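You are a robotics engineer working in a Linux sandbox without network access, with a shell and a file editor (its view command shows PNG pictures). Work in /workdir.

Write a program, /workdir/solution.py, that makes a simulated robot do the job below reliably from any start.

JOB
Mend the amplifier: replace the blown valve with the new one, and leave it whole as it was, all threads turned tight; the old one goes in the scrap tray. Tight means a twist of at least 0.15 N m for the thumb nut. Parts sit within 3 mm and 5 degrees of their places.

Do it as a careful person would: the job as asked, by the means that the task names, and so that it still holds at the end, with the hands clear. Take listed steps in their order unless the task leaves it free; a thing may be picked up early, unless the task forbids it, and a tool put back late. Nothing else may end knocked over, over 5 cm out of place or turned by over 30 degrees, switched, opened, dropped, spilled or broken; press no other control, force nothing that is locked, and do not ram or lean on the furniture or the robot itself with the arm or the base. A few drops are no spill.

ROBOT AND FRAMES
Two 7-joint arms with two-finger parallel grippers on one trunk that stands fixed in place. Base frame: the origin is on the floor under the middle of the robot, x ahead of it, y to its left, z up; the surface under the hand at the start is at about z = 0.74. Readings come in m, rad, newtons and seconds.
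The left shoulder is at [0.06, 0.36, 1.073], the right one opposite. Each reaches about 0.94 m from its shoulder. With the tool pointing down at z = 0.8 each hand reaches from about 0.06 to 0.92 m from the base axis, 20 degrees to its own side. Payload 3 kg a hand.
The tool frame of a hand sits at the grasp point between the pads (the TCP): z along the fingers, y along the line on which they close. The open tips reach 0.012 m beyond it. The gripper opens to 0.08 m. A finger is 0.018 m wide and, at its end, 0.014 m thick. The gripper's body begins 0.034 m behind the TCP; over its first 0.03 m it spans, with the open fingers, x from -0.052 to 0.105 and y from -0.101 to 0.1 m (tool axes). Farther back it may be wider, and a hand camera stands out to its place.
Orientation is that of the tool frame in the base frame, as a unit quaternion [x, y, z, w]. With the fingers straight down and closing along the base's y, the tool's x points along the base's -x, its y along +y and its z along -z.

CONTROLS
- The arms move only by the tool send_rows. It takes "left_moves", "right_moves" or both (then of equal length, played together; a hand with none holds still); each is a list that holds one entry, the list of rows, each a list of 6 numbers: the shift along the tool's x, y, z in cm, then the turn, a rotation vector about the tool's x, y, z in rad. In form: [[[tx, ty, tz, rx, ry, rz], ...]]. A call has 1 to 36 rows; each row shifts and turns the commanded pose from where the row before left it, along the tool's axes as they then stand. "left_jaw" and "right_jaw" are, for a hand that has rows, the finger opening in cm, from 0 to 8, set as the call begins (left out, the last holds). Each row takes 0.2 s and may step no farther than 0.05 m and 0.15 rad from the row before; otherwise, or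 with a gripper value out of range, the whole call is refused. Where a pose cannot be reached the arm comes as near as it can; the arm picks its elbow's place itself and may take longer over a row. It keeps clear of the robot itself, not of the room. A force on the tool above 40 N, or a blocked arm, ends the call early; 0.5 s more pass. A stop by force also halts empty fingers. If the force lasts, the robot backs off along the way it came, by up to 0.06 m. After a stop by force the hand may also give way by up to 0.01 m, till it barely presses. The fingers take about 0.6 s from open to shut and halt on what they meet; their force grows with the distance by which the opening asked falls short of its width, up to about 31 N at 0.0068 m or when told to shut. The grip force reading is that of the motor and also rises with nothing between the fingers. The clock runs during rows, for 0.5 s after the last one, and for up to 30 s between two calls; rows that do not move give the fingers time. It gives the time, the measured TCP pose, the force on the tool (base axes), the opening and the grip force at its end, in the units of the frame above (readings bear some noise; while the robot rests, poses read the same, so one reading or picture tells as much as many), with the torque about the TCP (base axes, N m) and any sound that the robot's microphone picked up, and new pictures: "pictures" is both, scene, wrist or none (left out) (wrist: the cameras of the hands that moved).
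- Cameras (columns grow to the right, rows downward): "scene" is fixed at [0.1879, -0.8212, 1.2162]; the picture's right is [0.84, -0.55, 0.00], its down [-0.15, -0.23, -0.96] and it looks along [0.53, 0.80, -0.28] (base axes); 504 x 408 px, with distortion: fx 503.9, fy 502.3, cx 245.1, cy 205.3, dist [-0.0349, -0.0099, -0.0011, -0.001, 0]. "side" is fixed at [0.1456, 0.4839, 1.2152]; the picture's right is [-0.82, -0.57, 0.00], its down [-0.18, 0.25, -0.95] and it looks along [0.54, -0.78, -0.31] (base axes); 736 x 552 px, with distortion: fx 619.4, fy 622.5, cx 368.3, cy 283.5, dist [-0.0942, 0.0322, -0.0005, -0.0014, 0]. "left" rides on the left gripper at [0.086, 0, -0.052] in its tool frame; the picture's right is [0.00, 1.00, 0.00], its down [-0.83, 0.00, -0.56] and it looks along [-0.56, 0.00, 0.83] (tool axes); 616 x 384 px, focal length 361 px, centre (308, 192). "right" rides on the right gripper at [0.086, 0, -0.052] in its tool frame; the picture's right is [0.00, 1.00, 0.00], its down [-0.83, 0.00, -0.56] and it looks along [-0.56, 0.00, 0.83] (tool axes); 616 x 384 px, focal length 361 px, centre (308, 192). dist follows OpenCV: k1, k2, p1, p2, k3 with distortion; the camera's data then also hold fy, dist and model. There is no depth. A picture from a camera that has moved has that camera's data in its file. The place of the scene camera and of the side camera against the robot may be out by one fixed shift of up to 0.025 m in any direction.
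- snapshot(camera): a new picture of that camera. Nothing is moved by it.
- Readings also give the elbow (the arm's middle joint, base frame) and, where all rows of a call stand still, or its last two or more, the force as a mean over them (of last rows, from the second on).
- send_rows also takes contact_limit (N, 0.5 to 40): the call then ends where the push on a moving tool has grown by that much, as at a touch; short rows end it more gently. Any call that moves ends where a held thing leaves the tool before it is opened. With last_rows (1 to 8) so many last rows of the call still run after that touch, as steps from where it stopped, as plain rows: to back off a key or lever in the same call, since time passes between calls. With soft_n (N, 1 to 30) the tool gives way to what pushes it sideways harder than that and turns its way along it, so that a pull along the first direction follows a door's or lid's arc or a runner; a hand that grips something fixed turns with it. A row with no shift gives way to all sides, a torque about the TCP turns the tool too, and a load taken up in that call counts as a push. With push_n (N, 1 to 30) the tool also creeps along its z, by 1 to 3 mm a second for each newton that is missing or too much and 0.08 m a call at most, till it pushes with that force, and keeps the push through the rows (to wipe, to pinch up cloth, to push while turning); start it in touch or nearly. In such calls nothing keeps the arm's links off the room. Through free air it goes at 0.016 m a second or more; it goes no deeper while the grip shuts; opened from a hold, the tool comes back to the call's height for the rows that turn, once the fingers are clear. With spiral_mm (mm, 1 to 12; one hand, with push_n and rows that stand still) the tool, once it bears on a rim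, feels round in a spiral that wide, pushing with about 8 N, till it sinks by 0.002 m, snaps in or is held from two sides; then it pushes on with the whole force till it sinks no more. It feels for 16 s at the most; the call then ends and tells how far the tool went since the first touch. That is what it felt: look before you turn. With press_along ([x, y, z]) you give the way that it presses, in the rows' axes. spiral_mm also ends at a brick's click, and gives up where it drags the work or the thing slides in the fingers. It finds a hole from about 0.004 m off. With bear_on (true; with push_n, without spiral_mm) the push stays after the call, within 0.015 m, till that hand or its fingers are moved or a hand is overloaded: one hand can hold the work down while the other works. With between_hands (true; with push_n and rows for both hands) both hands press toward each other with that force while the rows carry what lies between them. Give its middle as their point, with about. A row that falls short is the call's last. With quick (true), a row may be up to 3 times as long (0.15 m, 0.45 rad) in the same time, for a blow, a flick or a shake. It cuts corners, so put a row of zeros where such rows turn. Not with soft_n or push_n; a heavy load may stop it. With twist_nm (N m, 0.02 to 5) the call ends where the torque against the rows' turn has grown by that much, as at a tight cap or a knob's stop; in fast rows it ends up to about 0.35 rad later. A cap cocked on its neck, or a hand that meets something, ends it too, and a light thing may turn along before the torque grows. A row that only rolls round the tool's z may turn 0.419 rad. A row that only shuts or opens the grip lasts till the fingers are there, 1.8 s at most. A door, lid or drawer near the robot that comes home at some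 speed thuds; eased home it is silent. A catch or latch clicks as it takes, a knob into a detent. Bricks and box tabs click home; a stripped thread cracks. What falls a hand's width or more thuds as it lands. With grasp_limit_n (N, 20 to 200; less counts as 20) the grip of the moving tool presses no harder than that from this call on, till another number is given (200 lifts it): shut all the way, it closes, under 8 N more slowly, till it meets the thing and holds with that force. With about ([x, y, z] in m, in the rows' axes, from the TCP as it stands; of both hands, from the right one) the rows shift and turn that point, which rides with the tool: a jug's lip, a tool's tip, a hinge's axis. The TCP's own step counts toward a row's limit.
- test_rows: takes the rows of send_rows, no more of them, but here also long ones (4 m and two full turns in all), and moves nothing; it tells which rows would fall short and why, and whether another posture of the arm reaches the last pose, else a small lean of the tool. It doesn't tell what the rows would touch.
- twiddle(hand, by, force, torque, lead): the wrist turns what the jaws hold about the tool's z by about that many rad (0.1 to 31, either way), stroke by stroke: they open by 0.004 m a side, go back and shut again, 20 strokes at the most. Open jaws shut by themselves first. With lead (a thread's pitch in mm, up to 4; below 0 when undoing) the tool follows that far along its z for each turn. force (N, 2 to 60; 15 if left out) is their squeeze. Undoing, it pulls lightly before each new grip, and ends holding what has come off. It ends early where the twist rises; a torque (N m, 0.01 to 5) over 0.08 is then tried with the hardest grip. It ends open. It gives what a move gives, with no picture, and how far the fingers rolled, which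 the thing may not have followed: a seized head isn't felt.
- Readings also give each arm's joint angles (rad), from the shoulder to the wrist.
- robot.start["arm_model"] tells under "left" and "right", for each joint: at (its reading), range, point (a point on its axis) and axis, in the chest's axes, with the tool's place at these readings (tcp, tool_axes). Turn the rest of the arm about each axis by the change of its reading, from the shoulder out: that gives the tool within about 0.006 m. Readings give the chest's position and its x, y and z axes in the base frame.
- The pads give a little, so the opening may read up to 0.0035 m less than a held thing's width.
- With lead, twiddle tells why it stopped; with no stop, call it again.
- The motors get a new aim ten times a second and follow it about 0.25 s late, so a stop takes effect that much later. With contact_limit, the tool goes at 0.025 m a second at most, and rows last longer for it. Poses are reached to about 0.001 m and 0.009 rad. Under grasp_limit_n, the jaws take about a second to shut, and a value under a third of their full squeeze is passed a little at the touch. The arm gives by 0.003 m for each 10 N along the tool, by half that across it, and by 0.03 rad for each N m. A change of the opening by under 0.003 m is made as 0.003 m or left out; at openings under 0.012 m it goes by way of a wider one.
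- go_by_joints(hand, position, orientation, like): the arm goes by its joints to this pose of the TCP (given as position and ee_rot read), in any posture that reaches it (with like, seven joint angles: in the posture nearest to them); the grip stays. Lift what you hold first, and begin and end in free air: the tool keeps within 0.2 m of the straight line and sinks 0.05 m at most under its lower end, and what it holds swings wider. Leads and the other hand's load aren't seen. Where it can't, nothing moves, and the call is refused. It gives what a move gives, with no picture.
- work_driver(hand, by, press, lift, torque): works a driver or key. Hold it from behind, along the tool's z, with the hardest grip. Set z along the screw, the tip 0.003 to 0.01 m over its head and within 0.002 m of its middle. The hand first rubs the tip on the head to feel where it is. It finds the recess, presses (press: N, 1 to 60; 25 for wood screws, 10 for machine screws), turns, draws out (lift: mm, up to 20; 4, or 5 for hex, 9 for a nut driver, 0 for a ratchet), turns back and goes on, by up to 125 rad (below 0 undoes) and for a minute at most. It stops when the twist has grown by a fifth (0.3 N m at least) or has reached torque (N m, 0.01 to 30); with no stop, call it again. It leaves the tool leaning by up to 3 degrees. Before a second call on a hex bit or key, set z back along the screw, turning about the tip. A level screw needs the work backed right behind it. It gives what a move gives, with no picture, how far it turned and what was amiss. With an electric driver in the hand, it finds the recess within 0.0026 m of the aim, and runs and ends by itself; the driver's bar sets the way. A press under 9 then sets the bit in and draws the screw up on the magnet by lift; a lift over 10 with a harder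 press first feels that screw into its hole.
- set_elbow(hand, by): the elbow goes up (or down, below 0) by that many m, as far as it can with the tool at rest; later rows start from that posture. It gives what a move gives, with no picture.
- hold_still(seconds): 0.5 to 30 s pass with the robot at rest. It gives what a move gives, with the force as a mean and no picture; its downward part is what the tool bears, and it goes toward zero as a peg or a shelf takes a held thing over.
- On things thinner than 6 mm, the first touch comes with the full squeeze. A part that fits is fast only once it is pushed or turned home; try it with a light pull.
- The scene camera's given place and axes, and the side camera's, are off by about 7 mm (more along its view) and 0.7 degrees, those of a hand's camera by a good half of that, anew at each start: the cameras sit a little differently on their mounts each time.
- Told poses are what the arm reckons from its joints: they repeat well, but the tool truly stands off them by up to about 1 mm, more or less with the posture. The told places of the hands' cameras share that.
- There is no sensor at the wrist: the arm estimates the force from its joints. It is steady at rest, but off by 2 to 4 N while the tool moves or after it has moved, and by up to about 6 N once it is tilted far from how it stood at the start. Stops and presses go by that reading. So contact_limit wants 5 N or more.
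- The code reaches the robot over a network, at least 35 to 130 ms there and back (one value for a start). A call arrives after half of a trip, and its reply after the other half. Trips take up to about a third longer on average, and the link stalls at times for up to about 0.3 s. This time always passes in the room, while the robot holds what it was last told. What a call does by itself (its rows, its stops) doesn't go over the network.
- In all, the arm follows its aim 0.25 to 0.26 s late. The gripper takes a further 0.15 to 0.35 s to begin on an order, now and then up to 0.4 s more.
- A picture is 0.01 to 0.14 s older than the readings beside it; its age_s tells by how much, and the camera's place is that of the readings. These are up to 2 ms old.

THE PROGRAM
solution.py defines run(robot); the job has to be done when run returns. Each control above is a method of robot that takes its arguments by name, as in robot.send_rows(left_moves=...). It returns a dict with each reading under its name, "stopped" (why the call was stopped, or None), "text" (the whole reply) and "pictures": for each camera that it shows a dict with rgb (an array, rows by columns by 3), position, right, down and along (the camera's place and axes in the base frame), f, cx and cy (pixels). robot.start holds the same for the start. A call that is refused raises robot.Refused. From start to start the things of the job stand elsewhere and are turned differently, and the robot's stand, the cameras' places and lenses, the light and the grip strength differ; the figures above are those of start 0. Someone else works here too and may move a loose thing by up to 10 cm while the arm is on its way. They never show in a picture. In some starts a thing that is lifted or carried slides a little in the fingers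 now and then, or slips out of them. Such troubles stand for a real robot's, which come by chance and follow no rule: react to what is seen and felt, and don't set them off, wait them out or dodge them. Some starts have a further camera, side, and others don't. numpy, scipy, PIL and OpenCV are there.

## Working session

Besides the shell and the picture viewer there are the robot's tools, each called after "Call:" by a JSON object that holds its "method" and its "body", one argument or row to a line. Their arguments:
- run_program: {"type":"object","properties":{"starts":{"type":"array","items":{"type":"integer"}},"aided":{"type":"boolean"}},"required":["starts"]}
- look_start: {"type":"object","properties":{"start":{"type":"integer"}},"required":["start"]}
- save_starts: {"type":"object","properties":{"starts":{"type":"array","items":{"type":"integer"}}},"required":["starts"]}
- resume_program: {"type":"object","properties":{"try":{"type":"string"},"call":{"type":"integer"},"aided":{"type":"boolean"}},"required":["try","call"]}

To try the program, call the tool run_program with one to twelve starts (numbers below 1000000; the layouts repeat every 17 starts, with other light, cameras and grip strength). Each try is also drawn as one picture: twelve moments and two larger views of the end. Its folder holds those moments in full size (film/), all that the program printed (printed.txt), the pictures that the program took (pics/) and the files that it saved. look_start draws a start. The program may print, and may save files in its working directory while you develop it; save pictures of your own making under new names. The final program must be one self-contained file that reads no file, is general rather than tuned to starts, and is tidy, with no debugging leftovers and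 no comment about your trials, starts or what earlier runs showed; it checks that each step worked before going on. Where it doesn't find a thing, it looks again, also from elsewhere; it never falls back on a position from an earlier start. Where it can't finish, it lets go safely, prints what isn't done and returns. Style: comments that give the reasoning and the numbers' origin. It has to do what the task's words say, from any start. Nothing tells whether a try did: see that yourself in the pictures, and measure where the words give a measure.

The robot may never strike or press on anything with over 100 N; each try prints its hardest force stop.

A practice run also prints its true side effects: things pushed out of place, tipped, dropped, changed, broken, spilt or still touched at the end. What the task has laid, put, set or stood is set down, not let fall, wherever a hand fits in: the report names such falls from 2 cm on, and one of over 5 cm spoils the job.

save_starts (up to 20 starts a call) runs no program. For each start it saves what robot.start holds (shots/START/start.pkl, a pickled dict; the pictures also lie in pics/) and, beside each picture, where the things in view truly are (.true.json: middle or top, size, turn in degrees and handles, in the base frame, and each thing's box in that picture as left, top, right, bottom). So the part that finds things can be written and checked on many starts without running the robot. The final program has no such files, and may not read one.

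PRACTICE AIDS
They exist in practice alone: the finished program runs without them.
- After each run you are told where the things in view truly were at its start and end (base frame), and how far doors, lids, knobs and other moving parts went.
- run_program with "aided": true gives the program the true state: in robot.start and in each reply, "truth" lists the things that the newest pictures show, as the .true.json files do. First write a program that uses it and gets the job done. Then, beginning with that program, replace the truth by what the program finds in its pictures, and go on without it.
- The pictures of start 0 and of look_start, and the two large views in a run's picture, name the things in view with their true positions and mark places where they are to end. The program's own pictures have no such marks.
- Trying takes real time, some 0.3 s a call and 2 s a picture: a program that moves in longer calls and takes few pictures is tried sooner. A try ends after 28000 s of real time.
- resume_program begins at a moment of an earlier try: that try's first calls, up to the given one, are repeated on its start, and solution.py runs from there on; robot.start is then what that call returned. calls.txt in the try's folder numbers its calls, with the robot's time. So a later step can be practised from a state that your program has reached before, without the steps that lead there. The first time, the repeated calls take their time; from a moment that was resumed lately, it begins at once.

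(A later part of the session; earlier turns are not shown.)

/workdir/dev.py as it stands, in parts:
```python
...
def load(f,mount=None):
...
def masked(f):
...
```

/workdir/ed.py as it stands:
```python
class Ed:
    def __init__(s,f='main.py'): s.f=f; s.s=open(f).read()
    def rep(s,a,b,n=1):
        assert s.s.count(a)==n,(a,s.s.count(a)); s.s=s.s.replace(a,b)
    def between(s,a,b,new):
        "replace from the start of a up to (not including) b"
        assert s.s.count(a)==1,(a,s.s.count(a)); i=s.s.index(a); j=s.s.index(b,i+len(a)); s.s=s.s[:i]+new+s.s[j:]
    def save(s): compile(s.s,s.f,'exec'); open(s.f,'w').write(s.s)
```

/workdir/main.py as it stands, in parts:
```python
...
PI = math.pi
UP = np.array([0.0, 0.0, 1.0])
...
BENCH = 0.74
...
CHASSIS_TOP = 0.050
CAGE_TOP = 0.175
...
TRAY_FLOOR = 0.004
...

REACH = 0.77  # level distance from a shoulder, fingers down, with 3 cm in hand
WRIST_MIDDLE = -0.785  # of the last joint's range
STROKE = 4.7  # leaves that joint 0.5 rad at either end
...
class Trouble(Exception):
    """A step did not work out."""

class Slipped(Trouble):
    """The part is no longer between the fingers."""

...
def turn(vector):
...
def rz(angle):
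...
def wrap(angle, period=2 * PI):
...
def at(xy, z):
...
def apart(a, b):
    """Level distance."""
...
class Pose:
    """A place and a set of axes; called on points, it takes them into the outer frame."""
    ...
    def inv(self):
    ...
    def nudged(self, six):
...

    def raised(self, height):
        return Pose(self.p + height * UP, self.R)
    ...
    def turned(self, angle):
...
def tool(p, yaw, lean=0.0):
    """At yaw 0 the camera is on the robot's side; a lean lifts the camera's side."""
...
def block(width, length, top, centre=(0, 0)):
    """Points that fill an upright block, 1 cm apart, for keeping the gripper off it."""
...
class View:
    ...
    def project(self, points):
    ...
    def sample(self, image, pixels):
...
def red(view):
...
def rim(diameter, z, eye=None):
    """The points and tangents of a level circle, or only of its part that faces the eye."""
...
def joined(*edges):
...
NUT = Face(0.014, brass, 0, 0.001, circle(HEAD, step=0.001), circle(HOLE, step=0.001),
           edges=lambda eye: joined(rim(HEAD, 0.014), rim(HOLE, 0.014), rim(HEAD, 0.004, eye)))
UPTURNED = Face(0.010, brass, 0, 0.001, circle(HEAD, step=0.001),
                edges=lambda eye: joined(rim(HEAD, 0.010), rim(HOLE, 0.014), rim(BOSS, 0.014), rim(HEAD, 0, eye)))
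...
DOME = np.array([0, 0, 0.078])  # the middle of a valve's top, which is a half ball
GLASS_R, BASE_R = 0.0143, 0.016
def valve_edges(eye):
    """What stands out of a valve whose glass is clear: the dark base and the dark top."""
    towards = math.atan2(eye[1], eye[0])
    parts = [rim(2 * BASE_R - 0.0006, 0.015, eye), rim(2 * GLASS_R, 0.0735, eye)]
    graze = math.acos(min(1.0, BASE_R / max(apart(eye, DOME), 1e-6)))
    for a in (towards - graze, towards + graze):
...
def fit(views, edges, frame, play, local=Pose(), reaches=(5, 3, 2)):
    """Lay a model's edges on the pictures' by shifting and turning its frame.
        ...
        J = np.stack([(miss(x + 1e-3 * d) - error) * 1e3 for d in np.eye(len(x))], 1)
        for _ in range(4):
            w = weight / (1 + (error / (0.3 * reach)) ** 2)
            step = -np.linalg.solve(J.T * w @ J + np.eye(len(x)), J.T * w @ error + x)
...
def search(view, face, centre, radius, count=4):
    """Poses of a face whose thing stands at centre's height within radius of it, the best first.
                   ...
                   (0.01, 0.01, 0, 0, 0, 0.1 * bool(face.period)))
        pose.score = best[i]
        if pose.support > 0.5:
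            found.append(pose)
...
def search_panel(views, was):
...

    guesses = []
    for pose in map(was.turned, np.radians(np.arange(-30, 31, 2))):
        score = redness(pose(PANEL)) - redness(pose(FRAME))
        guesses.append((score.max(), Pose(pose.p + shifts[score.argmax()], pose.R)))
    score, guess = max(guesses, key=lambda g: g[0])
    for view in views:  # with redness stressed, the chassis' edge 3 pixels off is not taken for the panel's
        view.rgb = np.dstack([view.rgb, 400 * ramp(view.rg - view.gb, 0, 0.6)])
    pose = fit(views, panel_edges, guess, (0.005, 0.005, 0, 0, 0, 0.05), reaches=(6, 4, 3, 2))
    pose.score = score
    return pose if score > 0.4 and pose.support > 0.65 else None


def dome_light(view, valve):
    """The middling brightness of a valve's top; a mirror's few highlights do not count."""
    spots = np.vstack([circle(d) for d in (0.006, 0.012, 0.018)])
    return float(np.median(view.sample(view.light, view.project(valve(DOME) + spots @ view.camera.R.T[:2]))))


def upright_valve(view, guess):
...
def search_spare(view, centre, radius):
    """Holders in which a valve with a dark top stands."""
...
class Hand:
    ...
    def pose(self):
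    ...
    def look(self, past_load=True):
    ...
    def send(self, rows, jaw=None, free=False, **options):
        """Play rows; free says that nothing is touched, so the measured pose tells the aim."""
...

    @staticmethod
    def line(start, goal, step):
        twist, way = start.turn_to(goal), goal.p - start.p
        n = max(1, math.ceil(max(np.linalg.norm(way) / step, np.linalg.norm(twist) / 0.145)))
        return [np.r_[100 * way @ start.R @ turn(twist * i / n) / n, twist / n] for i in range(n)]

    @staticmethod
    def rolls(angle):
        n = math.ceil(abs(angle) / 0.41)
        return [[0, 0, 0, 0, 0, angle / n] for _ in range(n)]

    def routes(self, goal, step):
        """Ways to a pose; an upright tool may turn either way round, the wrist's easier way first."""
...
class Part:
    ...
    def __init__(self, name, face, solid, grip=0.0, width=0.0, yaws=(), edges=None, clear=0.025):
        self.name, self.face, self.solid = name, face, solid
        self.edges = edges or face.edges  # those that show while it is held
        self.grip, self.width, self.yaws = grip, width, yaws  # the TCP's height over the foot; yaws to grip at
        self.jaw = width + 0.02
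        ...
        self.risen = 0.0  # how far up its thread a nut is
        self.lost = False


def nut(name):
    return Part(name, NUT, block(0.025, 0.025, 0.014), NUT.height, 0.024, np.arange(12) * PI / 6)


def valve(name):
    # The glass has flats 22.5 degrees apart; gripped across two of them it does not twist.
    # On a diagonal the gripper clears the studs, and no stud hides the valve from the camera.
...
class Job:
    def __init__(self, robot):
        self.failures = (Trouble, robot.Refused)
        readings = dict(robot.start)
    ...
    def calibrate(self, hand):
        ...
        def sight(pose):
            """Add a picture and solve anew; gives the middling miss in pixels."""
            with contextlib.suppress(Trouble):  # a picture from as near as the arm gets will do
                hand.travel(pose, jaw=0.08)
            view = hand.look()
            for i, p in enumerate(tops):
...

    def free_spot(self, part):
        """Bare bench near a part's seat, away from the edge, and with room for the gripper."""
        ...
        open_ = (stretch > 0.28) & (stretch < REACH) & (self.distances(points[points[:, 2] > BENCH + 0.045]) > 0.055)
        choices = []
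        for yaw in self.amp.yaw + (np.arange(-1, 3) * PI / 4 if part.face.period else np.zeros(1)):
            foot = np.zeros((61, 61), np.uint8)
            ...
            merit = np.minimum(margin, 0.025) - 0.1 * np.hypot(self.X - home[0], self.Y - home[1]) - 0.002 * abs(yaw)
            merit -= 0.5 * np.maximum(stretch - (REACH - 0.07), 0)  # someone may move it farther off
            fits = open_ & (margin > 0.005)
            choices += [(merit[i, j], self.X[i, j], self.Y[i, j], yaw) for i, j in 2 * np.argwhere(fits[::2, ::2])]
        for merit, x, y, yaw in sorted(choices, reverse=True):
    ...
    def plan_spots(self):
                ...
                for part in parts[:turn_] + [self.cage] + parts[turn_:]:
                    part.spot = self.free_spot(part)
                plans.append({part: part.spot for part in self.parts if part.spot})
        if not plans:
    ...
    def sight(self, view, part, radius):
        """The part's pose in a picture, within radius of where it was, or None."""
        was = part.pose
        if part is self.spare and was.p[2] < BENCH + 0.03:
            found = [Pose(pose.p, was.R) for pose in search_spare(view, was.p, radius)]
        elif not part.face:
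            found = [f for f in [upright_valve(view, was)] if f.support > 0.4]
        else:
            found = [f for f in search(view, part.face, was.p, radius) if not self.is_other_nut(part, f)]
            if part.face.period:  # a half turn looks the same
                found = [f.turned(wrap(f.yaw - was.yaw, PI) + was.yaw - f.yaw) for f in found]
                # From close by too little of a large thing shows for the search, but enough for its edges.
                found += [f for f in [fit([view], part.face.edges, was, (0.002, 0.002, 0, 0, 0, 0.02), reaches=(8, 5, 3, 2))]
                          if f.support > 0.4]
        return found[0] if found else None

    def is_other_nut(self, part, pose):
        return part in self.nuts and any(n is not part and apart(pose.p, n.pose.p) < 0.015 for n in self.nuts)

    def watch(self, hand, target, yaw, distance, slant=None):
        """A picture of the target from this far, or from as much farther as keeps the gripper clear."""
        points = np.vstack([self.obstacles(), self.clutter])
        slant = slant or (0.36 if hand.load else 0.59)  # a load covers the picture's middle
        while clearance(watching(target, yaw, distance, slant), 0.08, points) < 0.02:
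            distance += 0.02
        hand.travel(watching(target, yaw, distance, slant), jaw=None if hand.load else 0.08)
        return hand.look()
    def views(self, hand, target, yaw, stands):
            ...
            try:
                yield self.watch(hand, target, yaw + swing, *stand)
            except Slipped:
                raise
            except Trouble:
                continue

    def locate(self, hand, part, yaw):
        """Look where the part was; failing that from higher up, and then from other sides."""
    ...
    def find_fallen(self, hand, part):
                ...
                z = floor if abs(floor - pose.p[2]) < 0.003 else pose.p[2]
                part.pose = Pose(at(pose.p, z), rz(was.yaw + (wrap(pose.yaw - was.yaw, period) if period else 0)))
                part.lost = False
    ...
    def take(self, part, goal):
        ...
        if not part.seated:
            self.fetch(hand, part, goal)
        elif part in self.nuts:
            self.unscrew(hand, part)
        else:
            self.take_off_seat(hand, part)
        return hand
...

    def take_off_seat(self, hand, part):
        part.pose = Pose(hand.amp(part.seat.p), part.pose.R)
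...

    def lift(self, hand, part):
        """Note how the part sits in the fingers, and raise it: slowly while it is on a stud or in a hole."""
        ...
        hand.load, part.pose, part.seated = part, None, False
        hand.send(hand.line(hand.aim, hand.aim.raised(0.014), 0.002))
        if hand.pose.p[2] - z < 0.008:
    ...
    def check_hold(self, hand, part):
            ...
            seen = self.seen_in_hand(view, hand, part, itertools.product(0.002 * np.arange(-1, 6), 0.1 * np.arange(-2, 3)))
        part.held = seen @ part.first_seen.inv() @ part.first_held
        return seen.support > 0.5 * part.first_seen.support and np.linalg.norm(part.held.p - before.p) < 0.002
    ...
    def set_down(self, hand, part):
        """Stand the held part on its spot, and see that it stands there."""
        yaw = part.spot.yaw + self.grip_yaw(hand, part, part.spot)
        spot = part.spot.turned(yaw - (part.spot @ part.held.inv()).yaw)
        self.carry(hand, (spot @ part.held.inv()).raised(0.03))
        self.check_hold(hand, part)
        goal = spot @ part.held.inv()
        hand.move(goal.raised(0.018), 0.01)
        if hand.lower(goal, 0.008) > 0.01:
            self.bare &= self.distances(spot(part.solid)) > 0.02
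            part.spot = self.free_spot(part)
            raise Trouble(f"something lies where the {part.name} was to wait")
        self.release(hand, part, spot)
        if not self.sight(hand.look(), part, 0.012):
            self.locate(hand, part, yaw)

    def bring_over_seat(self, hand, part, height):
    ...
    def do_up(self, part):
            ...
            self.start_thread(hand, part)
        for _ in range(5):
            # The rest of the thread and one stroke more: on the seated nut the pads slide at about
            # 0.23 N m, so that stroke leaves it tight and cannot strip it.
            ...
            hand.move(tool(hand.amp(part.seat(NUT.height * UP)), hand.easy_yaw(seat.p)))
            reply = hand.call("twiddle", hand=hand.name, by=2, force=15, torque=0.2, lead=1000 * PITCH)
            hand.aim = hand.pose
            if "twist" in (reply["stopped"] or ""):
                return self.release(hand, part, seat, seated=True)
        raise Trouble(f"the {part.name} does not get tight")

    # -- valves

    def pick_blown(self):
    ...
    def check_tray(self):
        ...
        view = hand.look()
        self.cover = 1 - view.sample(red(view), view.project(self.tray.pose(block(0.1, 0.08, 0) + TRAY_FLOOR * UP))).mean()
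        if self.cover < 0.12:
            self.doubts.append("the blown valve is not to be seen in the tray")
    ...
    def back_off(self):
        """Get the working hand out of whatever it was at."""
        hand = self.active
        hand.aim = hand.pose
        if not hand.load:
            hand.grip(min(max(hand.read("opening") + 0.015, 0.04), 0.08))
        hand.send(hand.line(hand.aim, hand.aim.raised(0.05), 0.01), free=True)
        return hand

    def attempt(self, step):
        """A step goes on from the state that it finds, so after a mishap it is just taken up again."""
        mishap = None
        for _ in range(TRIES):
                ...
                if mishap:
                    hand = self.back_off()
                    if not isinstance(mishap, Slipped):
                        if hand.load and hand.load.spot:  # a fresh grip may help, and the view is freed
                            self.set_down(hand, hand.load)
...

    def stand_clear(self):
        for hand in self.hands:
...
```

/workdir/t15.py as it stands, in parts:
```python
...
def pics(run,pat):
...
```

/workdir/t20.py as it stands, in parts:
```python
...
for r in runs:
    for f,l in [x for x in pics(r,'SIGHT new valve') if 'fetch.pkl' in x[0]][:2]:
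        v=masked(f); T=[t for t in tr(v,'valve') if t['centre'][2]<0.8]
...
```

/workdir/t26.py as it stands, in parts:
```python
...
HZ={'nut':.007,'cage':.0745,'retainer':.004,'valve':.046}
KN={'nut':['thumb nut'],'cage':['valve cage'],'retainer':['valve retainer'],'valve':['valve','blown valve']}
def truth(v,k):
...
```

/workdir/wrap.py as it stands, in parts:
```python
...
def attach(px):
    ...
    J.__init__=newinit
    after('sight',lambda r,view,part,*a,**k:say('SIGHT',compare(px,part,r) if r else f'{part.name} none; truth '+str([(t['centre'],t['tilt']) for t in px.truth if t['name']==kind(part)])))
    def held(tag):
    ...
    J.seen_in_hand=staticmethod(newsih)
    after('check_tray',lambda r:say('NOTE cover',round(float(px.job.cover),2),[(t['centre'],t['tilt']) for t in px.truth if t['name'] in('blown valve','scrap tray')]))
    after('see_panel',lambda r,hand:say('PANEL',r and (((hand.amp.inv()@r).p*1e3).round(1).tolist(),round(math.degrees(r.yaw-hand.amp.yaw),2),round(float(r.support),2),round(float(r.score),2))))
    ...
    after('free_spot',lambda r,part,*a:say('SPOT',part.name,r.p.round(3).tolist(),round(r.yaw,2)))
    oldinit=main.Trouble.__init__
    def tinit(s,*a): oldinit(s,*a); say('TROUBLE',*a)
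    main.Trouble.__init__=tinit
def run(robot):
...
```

View /workdir/v/o.png

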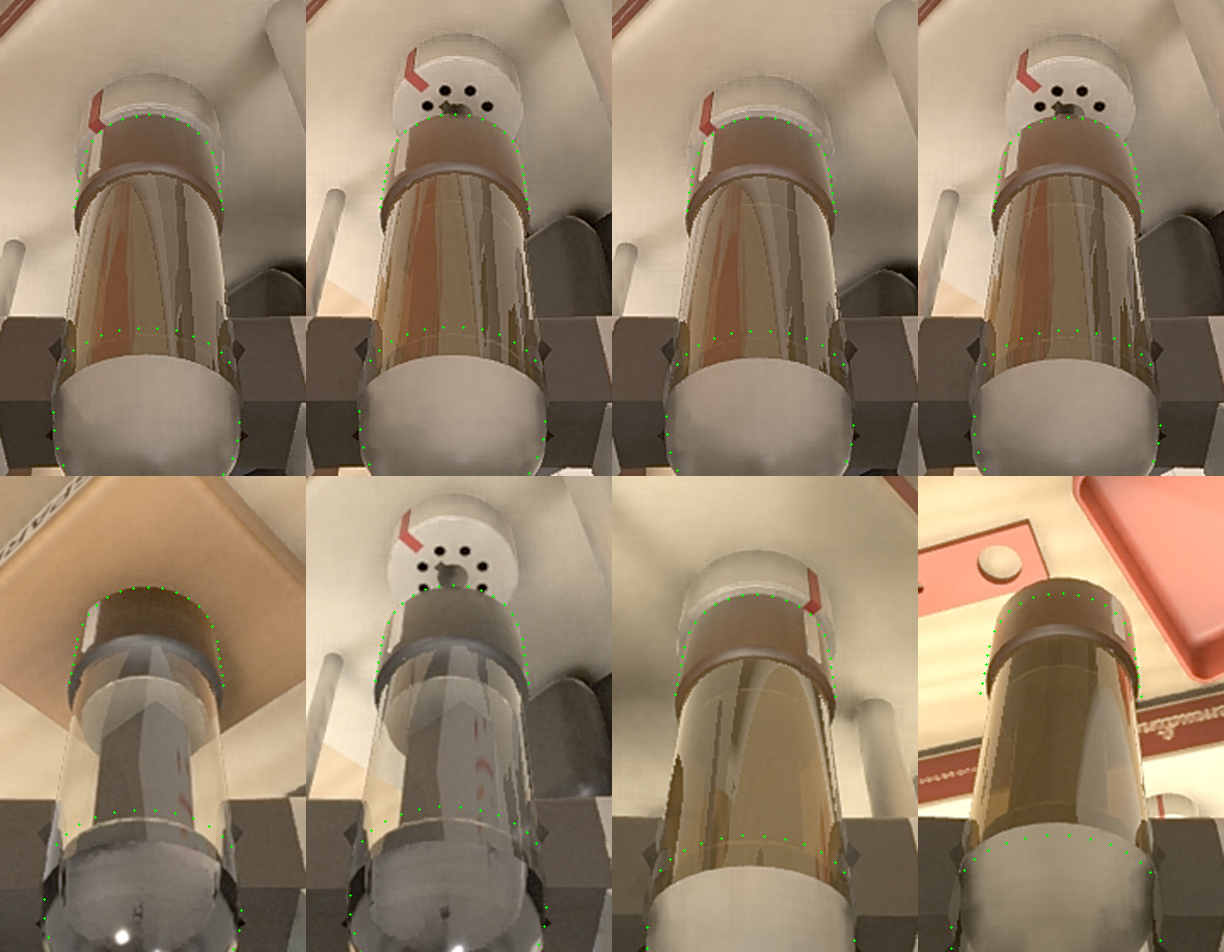

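```bash
cd /workdir; cat > t28.py <<'EOF'
from t15 import *
import os
S=[]
for d in sorted(glob.glob('runs/026_start*')):
    run=os.path.basename(d); L=pics(run,'^    (HOLD|CHECK).*valve')
    for i,(f,l) in enumerate(L[:-1]):
        if 'HOLD' in l and 'CHECK' in L[i+1][1]:
            v=masked(f); S.append((v,v.tool@Pose(*load(L[i+1][0]).meta['held']),'blown' in l))
D=pickle.load(open('marks2.pkl','rb'))
F=[(masked(d[0]),Pose(d[1]),False) for d in D[::3]]
def strength(v,p,dia,z):
    eye=p.inv()(v.camera.p); P,T=rim(dia,z,eye); px=v.project(p(P[5:-5])); up=v.project(p(P[5:-5]+0.0005*UP)); n=up-px; n/=np.linalg.norm(n,axis=1,keepdims=True)
    return np.median(np.linalg.norm(v.sample(v.rgb,px+0.75*n)-v.sample(v.rgb,px-0.75*n),axis=1))
for name,G in (('hand blown',[s for s in S if s[2]]),('hand new',[s for s in S if not s[2]]),('far',F)):
    for dia,zs in ((0.0286,np.arange(0.070,0.082,0.0005)),(0.032,np.arange(0.012,0.019,0.0005)),(0.032,np.arange(0.030,0.042,0.0005))):
        print(name,dia,' '.join(f'{z*1e3:.1f}:{np.median([strength(v,p,dia,z) for v,p,_ in G]):.0f}' for z in zs))
EOF
python3 t28.py
```

```text
hand blown 0.0286 70.0:1 70.5:2 71.0:1 71.5:1 72.0:2 72.5:1 73.0:1 73.5:1 74.0:2 74.5:4 75.0:4 75.5:2 76.0:1 76.5:2 77.0:1 77.5:2 78.0:32 78.5:20 79.0:2 79.5:1 80.0:2 80.5:1 81.0:1 81.5:2
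hand blown 0.032 12.0:20 12.5:28 13.0:21 13.5:7 14.0:5 14.5:16 15.0:41 15.5:49 16.0:34 16.5:11 17.0:3 17.5:2 18.0:2 18.5:3
hand blown 0.032 30.0:1 30.5:1 31.0:1 31.5:1 32.0:2 32.5:2 33.0:4 33.5:8 34.0:9 34.5:7 35.0:8 35.5:6 36.0:5 36.5:16 37.0:22 37.5:14 38.0:14 38.5:11 39.0:7 39.5:4 40.0:4 40.5:4 41.0:2 41.5:2 42.0:2
hand new 0.0286 70.0:2 70.5:2 71.0:2 71.5:2 72.0:2 72.5:2 73.0:3 73.5:14 74.0:17 74.5:15 75.0:5 75.5:2 76.0:2 76.5:2 77.0:2 77.5:6 78.0:4 78.5:3 79.0:3 79.5:4 80.0:3 80.5:3 81.0:2 81.5:2
hand new 0.032 12.0:5 12.5:5 13.0:14 13.5:19 14.0:13 14.5:14 15.0:4 15.5:3 16.0:3 16.5:3 17.0:2 17.5:2 18.0:2 18.5:2
hand new 0.032 30.0:2 30.5:2 31.0:3 31.5:5 32.0:10 32.5:10 33.0:12 33.5:12 34.0:9 34.5:5 35.0:6 35.5:7 36.0:7 36.5:7 37.0:8 37.5:6 38.0:5 38.5:5 39.0:4 39.5:4 40.0:4 40.5:4 41.0:3 41.5:3 42.0:2
far 0.0286 70.0:2 70.5:2 71.0:2 71.5:2 72.0:2 72.5:2 73.0:3 73.5:5 74.0:9 74.5:14 75.0:16 75.5:16 76.0:17 76.5:17 77.0:18 77.5:22 78.0:12 78.5:9 79.0:7 79.5:7 80.0:9 80.5:9 81.0:11 81.5:13
far 0.032 12.0:8 12.5:12 13.0:19 13.5:26 14.0:29 14.5:30 15.0:29 15.5:16 16.0:8 16.5:4 17.0:3 17.5:2 18.0:2 18.5:2
far 0.032 30.0:3 30.5:3 31.0:5 31.5:10 32.0:12 32.5:15 33.0:16 33.5:17 34.0:16 34.5:13 35.0:12 35.5:8 36.0:7 36.5:6 37.0:6 37.5:6 38.0:6 38.5:6 39.0:6 39.5:6 40.0:6 40.5:5 41.0:5 41.5:5 42.0:4
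```

```bash
cd /workdir; cat > t29.py <<'EOF'
from t15 import *
import os
def mk(rims):
    def edges(eye):
        P,T=valve_edges(eye); return joined(*[rim(d,z,eye) for d,z in rims],(P[50:],T[50:]))
    return edges
def seen(view,pose,edges,held,starts,pitch=0.01):
    fits=[fit([view],edges,pose.nudged(np.array([0,0,z,0,0,0])),(0.0002,0.0005,0.004,0.01,pitch,0.01),held,(6,3,2)) for z in starts]
    b=max(fits,key=lambda p:p.support); r=pose.inv()@b; r.support=b.support; return r
def truth(v):
    T=[t for t in v.truth if t['name'] in('valve','blown valve')]
    if not T: return None
    t=min(T,key=lambda t:np.linalg.norm(t['centre']-v.tool.p))
    return (v.tool.inv()(np.array(t['centre'])),t['tilt']) if np.linalg.norm(t['centre']-v.tool.p)<0.1 else None
S=[]
for d in sorted(glob.glob('runs/02[026]_start*')):
    L=pics(os.path.basename(d),'^    (HOLD|CHECK).*valve')
    for f,l in L:
        v=masked(f)
        if 'HOLD' in l: first=v; held=None; continue
        held=held or Pose(*v.meta['held'])
        a,b=truth(first),truth(v)
        if a and b and b[1]<2: S.append((first,v,held,a[0],b[0]))
D=pickle.load(open('marks2.pkl','rb')); F=[(masked(d[0]),Pose(d[5])) for d in D[::2]]
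N=[]
for d in sorted(glob.glob('runs/02[026]_start*')):
    for f,l in [x for x in pics(os.path.basename(d),'SIGHT new valve') if 'fetch.pkl' in x[0]][:2]:
        v=masked(f); T=[t for t in tr(v,'valve') if t['centre'][2]<0.8]
        if T: N.append((v,Pose(at(T[0]['centre'],SPARE_FOOT))))
for rims in ([(0.0314,0.015),(0.0286,0.0735)],[(0.0314,0.0148),(0.0286,0.078)],[(0.0314,0.0148),(0.0286,0.078),(0.0286,0.0745)],[(0.0314,0.0148),(0.032,0.0338),(0.0286,0.078),(0.0286,0.0745)],[(0.0314,0.0148),(0.032,0.0338),(0.0286,0.078)]):
    E=mk(rims); err=[]; ab=[]
    for first,v,held,a,b in S:
        h=first.tool.inv()@fit([first],E,first.tool,(0.003,0.001,0,0,0,0.02),held,(12,6,3,2)); ab.append((h((0,0,0.046))-a)*1e3)
        fs=seen(first,first.tool,E,h,[0]); s=seen(v,v.tool,E,h,0.002*np.arange(-1,9)); n=s@fs.inv()@h; c=(0,0,0.046)
        err.append([*((n(c)-h(c)-(b-a))*1e3),s.support/fs.support])
    err=np.array(err); print(rims,len(S),'\n  slide err max',abs(err).max(0)[:3],'p90',np.percentile(abs(err),90,axis=0)[:3],'minsup',err[:,3].min().round(2),'abs',np.mean(ab,0),np.std(ab,0))
    for name,G in (('far',F),('near',N)):
        R=[]
        for v,g in G:
            p=fit([v],E,g,(0.005,0.005,0,0,0,0),reaches=(8,5,3,2)); e=v.camera.p-g.p; e[2]=0; e/=np.linalg.norm(e); R.append((p.support,(p.p-g.p)@e*1e3))
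        R=np.array(R); print('  ',name,'sup',np.percentile(R[:,0],[0,10,50]),'radial err',R[:,1].mean().round(2),R[:,1].std().round(2))
EOF
time python3 t29.py
```

```text
[(0.0314, 0.015), (0.0286, 0.0735)] 45 
  slide err max [2.13 1.   5.18] p90 [1.05 0.74 3.1 ] minsup 0.81 abs [-0.41 -0.13 -0.29] [0.92 0.6  0.31]
   far sup [0.58 0.64 0.8 ] radial err -0.78 1.09
   near sup [0.46 0.58 0.64] radial err -0.26 1.06
[(0.0314, 0.0148), (0.0286, 0.078)] 45 
  slide err max [1.43 0.94 3.93] p90 [0.99 0.81 3.54] minsup 0.75 abs [-0.25 -0.09 -0.29] [0.75 0.62 0.31]
   far sup [0.76 0.83 0.88] radial err -0.19 0.81
   near sup [0.73 0.75 0.79] radial err 0.1 0.94
[(0.0314, 0.0148), (0.0286, 0.078), (0.0286, 0.0745)] 45 
  slide err max [1.42 0.95 3.61] p90 [0.72 0.84 3.16] minsup 0.82 abs [-0.34 -0.1  -0.29] [0.76 0.62 0.31]
   far sup [0.69 0.73 0.78] radial err -0.28 0.83
   near sup [0.63 0.65 0.68] radial err 0.05 0.94
[(0.0314, 0.0148), (0.032, 0.0338), (0.0286, 0.078), (0.0286, 0.0745)] 45 
  slide err max [1.57 0.9  3.61] p90 [0.67 0.78 0.86] minsup 0.86 abs [-0.25 -0.06 -0.29] [0.76 0.61 0.31]
   far sup [0.69 0.72 0.78] radial err -0.32 0.82
   near sup [0.63 0.66 0.69] radial err -0.04 0.91
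[(0.0314, 0.0148), (0.032, 0.0338), (0.0286, 0.078)] 45 
  slide err max [1.55 0.87 3.79] p90 [1.04 0.78 3.19] minsup 0.88 abs [-0.24 -0.05 -0.29] [0.82 0.61 0.31]
   far sup [0.73 0.77 0.84] radial err -0.2 0.81
   near sup [0.7  0.72 0.76] radial err 0.07 0.92
real	0m11.512s
user	0m10.837s
sys	0m0.816s
```

```bash
cd /workdir; cat > e2.py <<'EOF'
from ed import Ed
e=Ed()
e.rep('''class Slipped(Trouble):''','''class Slipped(Exception):''')
e.rep("self.failures = (Trouble, robot.Refused)","self.failures = (Trouble, Slipped, robot.Refused)")
e.rep('''            try:
                yield self.watch(hand, target, yaw + swing, *stand)
            except Slipped:
                raise
            except Trouble:
                continue
''','''            with contextlib.suppress(Trouble):
                yield self.watch(hand, target, yaw + swing, *stand)
''')
e.between('''    """What stands out of a valve whose glass is clear''','''    graze = math.acos''','''    """What stands out of a valve whose glass is clear: its base with a lip, a mica disc, and its top."""
    towards = math.atan2(eye[1], eye[0])
    parts = [rim(2 * r, z, eye) for r, z in ((BASE_R - 0.0003, 0.0148), (BASE_R, 0.0338), (GLASS_R, 0.0745), (GLASS_R, DOME[2]))]
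''')
# parts
e.rep('''        self.edges = edges or face.edges  # those that show while it is held
''','''        self.held_edges = edges
''')
e.rep('''        self.lost = False


def nut(name):''','''        self.lost = False

    @property
    def edges(self):
        """Those that show while it is held."""
        return self.held_edges or self.face.edges


def nut(name):''')
# sight
e.between('''        was = part.pose
        if part is self.spare and''','''    def is_other_nut''','''        was = part.pose
        if not part.face:
            found = search_spare(view, was.p, radius) if part is self.spare and was.p[2] < BENCH + 0.03 else []
            found += [f for f in [upright_valve(view, was)] if f.support > 0.55]  # the hand may shade the holder
            return Pose(found[0].p, was.R) if found else None
        found = self.search_part(view, part, was.p, radius)
        if part.face.period:  # a half turn looks the same
            found = [f.turned(wrap(f.yaw - was.yaw, PI) + was.yaw - f.yaw) for f in found]
            # From close by too little of a large thing shows for the search, but enough for its edges.
            found += [f for f in [fit([view], part.face.edges, was, (0.002, 0.002, 0, 0, 0, 0.02), reaches=(8, 5, 3, 2))]
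                      if f.support > 0.4]
        elif found:
            part.face = found[0].face
        return found[0] if found else None

    def search_part(self, view, part, centre, radius):
        """Which way up a loose nut lies is only sure from close by, where it is looked at last."""
        if part not in self.nuts:
            return search(view, part.face, centre, radius)
        found = [pose for face in ((NUT,) if part.seated else (NUT, UPTURNED)) for pose in search(view, face, centre, radius)
                 if all(other is part or apart(pose.p, other.pose.p) > 0.015 for other in self.nuts)]
        return sorted(found, key=lambda pose: 0.07 * (pose.face is UPTURNED) - pose.support)

''')
e.between('''    def is_other_nut''','''    def watch(''','')
e.rep('''        pose.score = best[i]
''','''        pose.score, pose.face = best[i], face
''')
e.between('''            guesses = []
            for z in np.arange(BENCH, was.p[2]''','''                part.pose = Pose(at(pose.p, z), rz(was.yaw +''','''            guesses = []
            for z in np.arange(BENCH, was.p[2] + 0.005, 0.008):
                if part.face:
                    guesses += [(pose.face.edges, pose) for view in views
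                                for pose in self.search_part(view, part, at(was.p, z), radius)[:2]]
                elif views:
                    guesses.append((valve_edges, Pose(at(was.p, z))))
            found = [fit(views, *guess, (0.005, 0.005, 0.005, 0.05, 0.05, 0.05), reaches=(8, 5, 3, 2)) for guess in guesses]
            found = [f for f in found if f.support > 0.55 and not self.is_other_nut(part, f)]
            if found:
                pose = max(found, key=lambda f: f.support)
                period = part.face.period if part.face else 0
                # Three views give the height to 2 mm, a nut's to 6; what it may lie on gives it exactly.
                in_tray = all(abs(self.tray.pose.inv()(pose.p)[:2]) < (0.065, 0.055))
                floors = BENCH + np.array([TRAY_FLOOR * in_tray, CHASSIS_TOP, CAGE_TOP, part.seat.p[2]])
                floor = floors[abs(floors - pose.p[2]).argmin()]
                z = floor if abs(floor - pose.p[2]) < (0.006 if part in self.nuts else 0.003) else pose.p[2]
''')
e.rep('''                 if all(other is part or apart(pose.p, other.pose.p) > 0.015 for other in self.nuts)]
        return sorted(found, key=lambda pose: 0.07 * (pose.face is UPTURNED) - pose.support)
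''','''                 if not self.is_other_nut(part, pose)]
        return sorted(found, key=lambda pose: 0.07 * (pose.face is UPTURNED) - pose.support)

    def is_other_nut(self, part, pose):
        return part in self.nuts and any(n is not part and apart(pose.p, n.pose.p) < 0.015 for n in self.nuts)
''')
# take
e.rep('''            self.fetch(hand, part, goal)
        elif part in self.nuts:''','''            self.fetch(hand, part, goal)
            if part.face is UPTURNED:
                self.turn_over(hand, part)
                raise Trouble(f"the {part.name} lay upside down")
        elif part in self.nuts:''')
e.rep('''    def take_off_seat(self, hand, part):''','''    def turn_over(self, giver, part):
        """Right a nut that is held boss up: the other hand takes it from its far side and stands it on the bench.

        The hands meet level and crosswise, midway between the shoulders, over the amplifier's
        front, and so high that the wrists (0.11 m thick) clear all that stands there.
        """
        taker = next(hand for hand in self.hands if hand is not giver)
        part.spot = self.free_spot(part, self.hands)
        meeting = np.array([self.amp.p[0] - 0.15, 0, BENCH + 0.35])
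        yaws = {1: -PI / 4, -1: 3 * PI / 4}
        starts = {hand: tool(meeting + [0, 0.22 * hand.side, 0], yaws[hand.side]) for hand in self.hands}
        level = {hand: Pose(meeting, turn([-hand.side * PI / 2, 0, 0]) @ starts[hand].R) for hand in self.hands}
        self.carry(giver, starts[giver])
        taker.travel(starts[taker], jaw=part.jaw)
        try:
            for hand in (giver, taker):
                hand.move(level[hand].nudged(np.array([0, 0, -0.06 * (hand is taker), 0, 0, 0])), exact=True)
            self.check_hold(giver, part)
            grip = Pose((giver.pose @ part.held).p, level[taker].R)
            taker.move(grip.nudged(np.array([0, 0, -0.03, 0, 0, 0])), 0.01, exact=True)
            taker.send(taker.line(taker.aim, grip, 0.004), contact_limit=8)
            if abs(taker.grip(0) - part.width) > 0.003:
                taker.grip(part.jaw)
                raise Trouble(f"the other hand did not get hold of the {part.name}")
            giver.load, self.active, part.face = None, taker, NUT
            giver.grip(part.jaw)
            self.note_hold(taker, part, taker.pose @ tool((0, 0, part.grip), 0).inv())
        finally:
            for hand in sorted(self.hands, key=lambda hand: bool(hand.load)):
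                hand.move(hand.aim.nudged(np.array([0, 0, -0.06, 0, 0, 0])), 0.015)
                hand.move(starts[hand])
        self.set_down(self.use(taker), part)

    def take_off_seat(self, hand, part):''')
e.between('''    def lift(self, hand, part):''','''        hand.send(hand.line(hand.aim, hand.aim.raised(0.014), 0.002))''','''    def note_hold(self, hand, part, pose):
        """Look how a part that has just been gripped, at about this pose, sits in the fingers."""
        view = hand.look()
        # One picture cannot tell a shift along the pads from one in height: a nut's height is the less sure.
        play = (0, 0, 0.002, 0, 0, 0) if part in self.nuts else (0.003, 0.001, 0, 0, 0, 0.02)
        part.held = hand.pose.inv() @ fit([view], part.edges, hand.pose, play, hand.pose.inv() @ pose, (12, 6, 3, 2))
        part.first_held, part.first_seen = part.held, self.seen_in_hand(view, hand, part)
        hand.load, part.pose, part.seated = part, None, False

    def lift(self, hand, part):
        """Raise the gripped part: slowly while it is on a stud or in a hole."""
        stood, seated, z = part.pose, part.seated, hand.pose.p[2]
        self.note_hold(hand, part, stood)
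''')
e.between('''    @staticmethod
    def seen_in_hand(''','''        part.held = seen @ part.first_seen.inv()''','''    @staticmethod
    def seen_in_hand(view, hand, part, slides=(0,)):
        """A part that hangs from the pads slides straight down; of fits that are about as good, the nearest is taken."""
        fits = [hand.pose.inv() @ fit([view], part.edges, hand.pose.nudged(np.array([0, 0, z, 0, 0, 0])),
                                      (0.0002, 0.0005, 0.004, 0.01, 0.01, 0.01), part.held, (6, 3, 2)) for z in slides]
        return max(fits, key=lambda pose: pose.support - 10 * np.linalg.norm(pose.p - part.held.p))

    def check_hold(self, hand, part):
        """Look how the part sits by now, and tell whether that is as before; the model's own errors cancel out."""
        before = part.held
        seen = self.seen_in_hand(hand.look(past_load=False), hand, part, 0.002 * np.arange(-1, 9))
''')
e.rep('''        fits = [hand.pose.inv() @ fit([view], part.edges, hand.pose.nudged(np.array([0, 0, z, 0, 0, 0])),
                                      (0.0002, 0.0005, 0.004, 0.01, 0.01, 0.01), part.held, (6, 3, 2)) for z in slides]
        return max(fits, key=lambda pose: pose.support - 10 * np.linalg.norm(pose.p - part.held.p))
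''','''        fits = [fit([view], part.edges, hand.pose.ahead(z), (0.0002, 0.0005, 0.004, 0.01, 0.01, 0.01), part.held, (6, 3, 2))
                for z in slides]
        best = max(fits, key=lambda pose: pose.support - 10 * np.linalg.norm(pose.p - hand.pose(part.held.p)))
        pose = hand.pose.inv() @ best
        pose.support = best.support
        return pose
''')
e.rep('''    def raised(self, height):''','''    def ahead(self, distance):
        return self @ Pose((0, 0, distance))

    def raised(self, height):''')
e.rep("level[hand].nudged(np.array([0, 0, -0.06 * (hand is taker), 0, 0, 0]))","level[hand].ahead(-0.06 * (hand is taker))")
e.rep("grip.nudged(np.array([0, 0, -0.03, 0, 0, 0]))","grip.ahead(-0.03)")
e.rep("hand.aim.nudged(np.array([0, 0, -0.06, 0, 0, 0]))","hand.aim.ahead(-0.06)")
# set_down
e.between('''        yaw = part.spot.yaw + self.grip_yaw(hand, part, part.spot)''','''        self.release(hand, part, spot)''','''        try:
            yaw = part.spot.yaw + self.grip_yaw(hand, part, part.spot)
            spot = part.spot.turned(yaw - (part.spot @ part.held.inv()).yaw)
            self.carry(hand, (spot @ part.held.inv()).raised(0.03))
            self.check_hold(hand, part)
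            goal = spot @ part.held.inv()
            hand.move(goal.raised(0.018), 0.01)
            if hand.lower(goal, 0.008) > 0.01:
                raise Trouble(f"something lies where the {part.name} was to wait")
        except Trouble:  # the next attempt is made elsewhere
            self.bare &= self.distances(part.spot.p[None]) > 0.04
            part.spot = self.free_spot(part, {hand, self.nearest(self.amp(part.seat.p))})
            raise
''')
# spots
e.between('''    def free_spot(self, part):''','''        choices = []
        for yaw in self.amp.yaw''','''    def free_spot(self, part, hands):
        """Bare bench near a part's seat, in reach of these hands, away from the edge, and with room for the gripper."""
        home = self.amp(part.seat.p)
        waiting = [other for other in self.parts if other.spot and other is not part]
        # The cage is off the amplifier only while its own nuts lie still, so it is not in the gripper's way there.
        solids = [o.solid * [1, 1, 0] if o is self.cage and part in self.cage_nuts else o.solid for o in waiting]
        points = np.vstack([self.obstacles(part), self.clutter, *(o.spot(solid) for o, solid in zip(waiting, solids))])
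        room = np.minimum(cv2.distanceTransform(self.bare.astype(np.uint8), cv2.DIST_L2, 5) * CELL, self.inland - 0.03)
        room = np.minimum(room, self.distances(points) - 0.005)
        if part is self.cage:  # so tall a thing must leave the gripper's half width free round the others
            others = [self.tray.pose.p, self.spare.pose.p, *(o.spot.p for o in waiting if o not in self.cage_nuts)]
            room = np.minimum(room, self.distances(np.array(others)) - 0.105)
        ranges = {hand: np.hypot(self.X - hand.shoulder[0], self.Y - hand.shoulder[1]) for hand in self.hands}
        stretch = np.max([ranges[hand] for hand in hands], 0)
        open_ = (np.minimum(*ranges.values()) > NEAR) & (stretch < REACH)
        open_ &= self.distances(points[points[:, 2] > BENCH + 0.045]) > 0.055
''')
e.rep('''            merit -= 0.5 * np.maximum(stretch - (REACH - 0.07), 0)  # someone may move it farther off
''','''            merit -= 0.5 * np.maximum(stretch - (REACH - 0.07), 0)  # someone may move it farther off
            merit += 0.2 * np.minimum(self.inland, 0.15) * (part in self.nuts)  # a nut that slips may roll
''')
e.rep('''                    part.spot = self.free_spot(part)
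                plans''','''                    part.spot = self.free_spot(part, [self.nearest(part.pose.p)])
                plans''')
e.rep('''REACH = 0.77  # level distance from a shoulder, fingers down, with 3 cm in hand
''','''NEAR, REACH = 0.33, 0.77  # level distances from a shoulder, fingers down, with 3 cm in hand
''')
# tightness
e.rep("        for _ in range(5):\n            # The rest of the thread","        for _ in range(4):\n            # The rest of the thread")
e.rep("torque=0.2, lead","torque=0.16, lead")
e.rep('''            if "twist" in (reply["stopped"] or ""):
                return self.release(hand, part, seat, seated=True)
        raise Trouble(f"the {part.name} does not get tight")
''','''            if "twist" in (reply["stopped"] or ""):
                break
        else:
            self.doubts.append(f"the {part.name} was not felt to get tight")
        self.release(hand, part, seat, seated=True)
''')
e.between('''        hand = self.back_off()
        if hand.load:
            with contextlib.suppress(*self.failures):''','''    def stand_clear''','''        hand = self.active
        for _ in range(3):
            with contextlib.suppress(*self.failures):
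                if self.back_off().load:
                    (self.set_down if hand.load.spot else self.lay_in_tray)(hand, hand.load)
        if hand.load:  # failing that, on whatever is below, but not in mid-air
            if hand.send(hand.line(hand.aim, hand.aim.level(BENCH), 0.01), contact_limit=8)["stopped"]:
                self.release(hand, hand.load, hand.pose @ hand.load.held)

''')
e.rep('''        self.cover = 1 - view.sample(red(view), view.project(self.tray.pose(block(0.1, 0.08, 0) + TRAY_FLOOR * UP))).mean()
        if self.cover < 0.12:''','''        if view.sample(red(view), view.project(self.tray.pose(block(0.1, 0.08, 0) + TRAY_FLOOR * UP))).mean() > 0.88:''')
e.save()
e=Ed('wrap.py')
e.rep("say('NOTE cover',round(float(px.job.cover),2),","say('NOTE tray',px.job.doubts,")
e.rep("say('SIGHT',compare(px,part,r) if r else","say('SIGHT',compare(px,part,r)+(' UPTURNED' if part.face is main.UPTURNED else '') if r else")
e.rep('''    main.Trouble.__init__=tinit''','''    main.Trouble.__init__=main.Slipped.__init__=tinit''')
e.rep("oldinit=main.Trouble.__init__","oldinit=Exception.__init__")
e.save()
EOF
python3 e2.py; python3 t21.py 020_start0 026_start1 020_start2 026_start3 026_start4 026_start5
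```

```text
Traceback (most recent call last):
  File "/workdir/t21.py", line 44, in <module>
    grid([draw(r,3.3) for r in sys.argv[1:]],2)
          ~~~~^^^^^^^
  File "/workdir/t21.py", line 28, in draw
    j,im=build(run); im=cv2.resize(im,None,fx=k,fy=k)
         ~~~~~^^^^^
  File "/workdir/t21.py", line 19, in build
    pickle.dump(best,open(f'v/b{run}.pkl','wb'))
    ~~~~~~~~~~~^^^^^^^^^^^^^^^^^^^^^^^^^^^^^^^^^
AttributeError: Can't get local object 'Face.__init__.<locals>.<lambda>'
```

View /workdir/v/o.png

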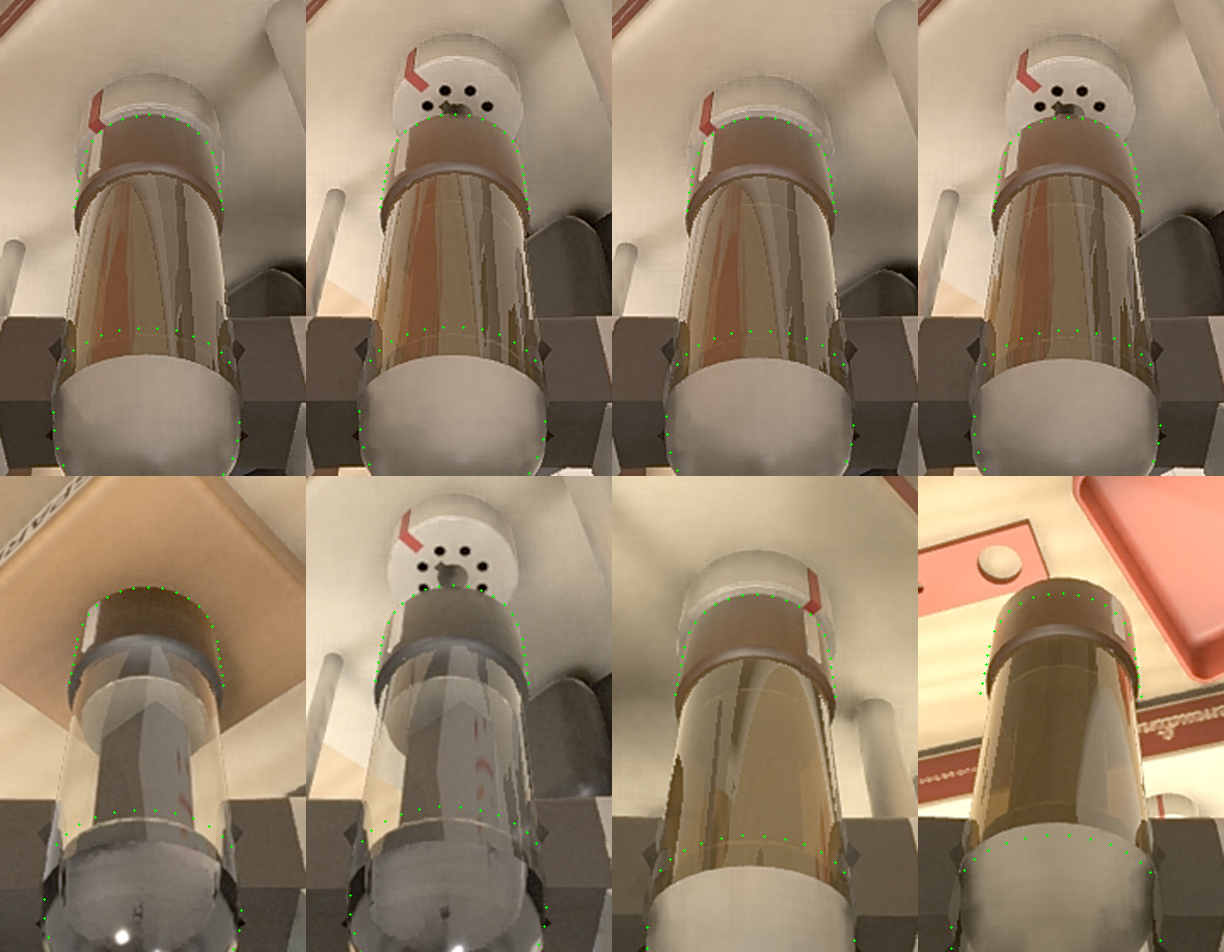

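```bash
cd /workdir; rm -f v/b020_start0.pkl; sed -i "s/pickle.dump(best,open/pickle.dump({k:Pose(p.p,p.R) for k,p in best.items()},open/; s/grid(\[draw(r,3.3) for r in sys.argv\[1:\]\],2)/grid([draw(r,1.9) for r in sys.argv[1:]],4)/" t21.py; time python3 t21.py 020_start0 026_start1 020_start2 026_start3 026_start4 026_start5 020_start6 022_start7 026_start8 026_start9 026_start10 026_start11 026_start12 026_start13 026_start14 026_start15
```

```text
020_start0 ['right'] 9.1 [0.49, 0.3, 0.33, 0.31, 0.27] [-0.024, -0.008, 0.006, 0.021, 0.0]
026_start1 ['left', 'right'] 6.3 [0.48, 0.19, 0.34, 0.18, 0.29] [-0.023, -0.004, -0.013, 0.037, 0.026]
020_start2 ['left', 'right'] 3.7 [0.47, 0.28, 0.19, 0.22, 0.23] [-0.022, -0.007, 0.008, 0.032, 0.023]
026_start3 ['right'] 7.2 [0.43, 0.2, 0.61, 0.41, 0.6] [-0.023, 0.005, -0.031, -0.02, -0.054]
026_start4 ['right'] 8.0 [0.37, 0.18, 0.19, 0.4, 0.54] [-0.015, -0.008, 0.008, 0.015, -0.005]
026_start5 ['left', 'right'] 7.1 [0.3, 0.19, 0.33, 0.32, 0.45] [-0.008, 0.006, -0.018, 0.022, 0.01]
020_start6 ['left', 'right'] 8.8 [0.46, 0.27, 0.21, 0.22, 0.31] [-0.021, -0.005, -0.006, 0.032, 0.018]
022_start7 ['left', 'right'] 8.3 [0.37, 0.16, 0.57, 0.39, 0.54] [-0.015, 0.004, -0.006, 0.002, -0.029]
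026_start8 ['right'] 11.6 [0.48, 0.31, 0.32, 0.31, 0.26] [-0.024, -0.01, 0.005, 0.021, -0.011]
026_start9 ['right'] 6.9 [0.38, 0.16, 0.58, 0.45, 0.56] [-0.016, 0.009, -0.005, -0.004, -0.021]
026_start10 ['left', 'right'] 7.9 [0.31, 0.21, 0.5, 0.35, 0.5] [-0.009, -0.001, -0.04, 0.019, 0.005]
026_start11 ['left', 'right'] 9.5 [0.34, 0.16, 0.54, 0.39, 0.53] [-0.012, 0.004, 0.001, 0.016, -0.001]
026_start12 there is no room on the bench for the parts
026_start13 there is no room on the bench for the parts
026_start14 ['left', 'right'] 4.2 [0.19, 0.41, 0.5, 0.18, 0.5] [-0.013, -0.018, -0.017, 0.037, -0.039]
026_start15 ['left', 'right'] 13.8 [0.31, 0.39, 0.2, 0.39, 0.52] [-0.009, -0.015, -0.005, 0.015, 0.003]
real	3m47.076s
user	3m44.838s
sys	0m1.644s
```

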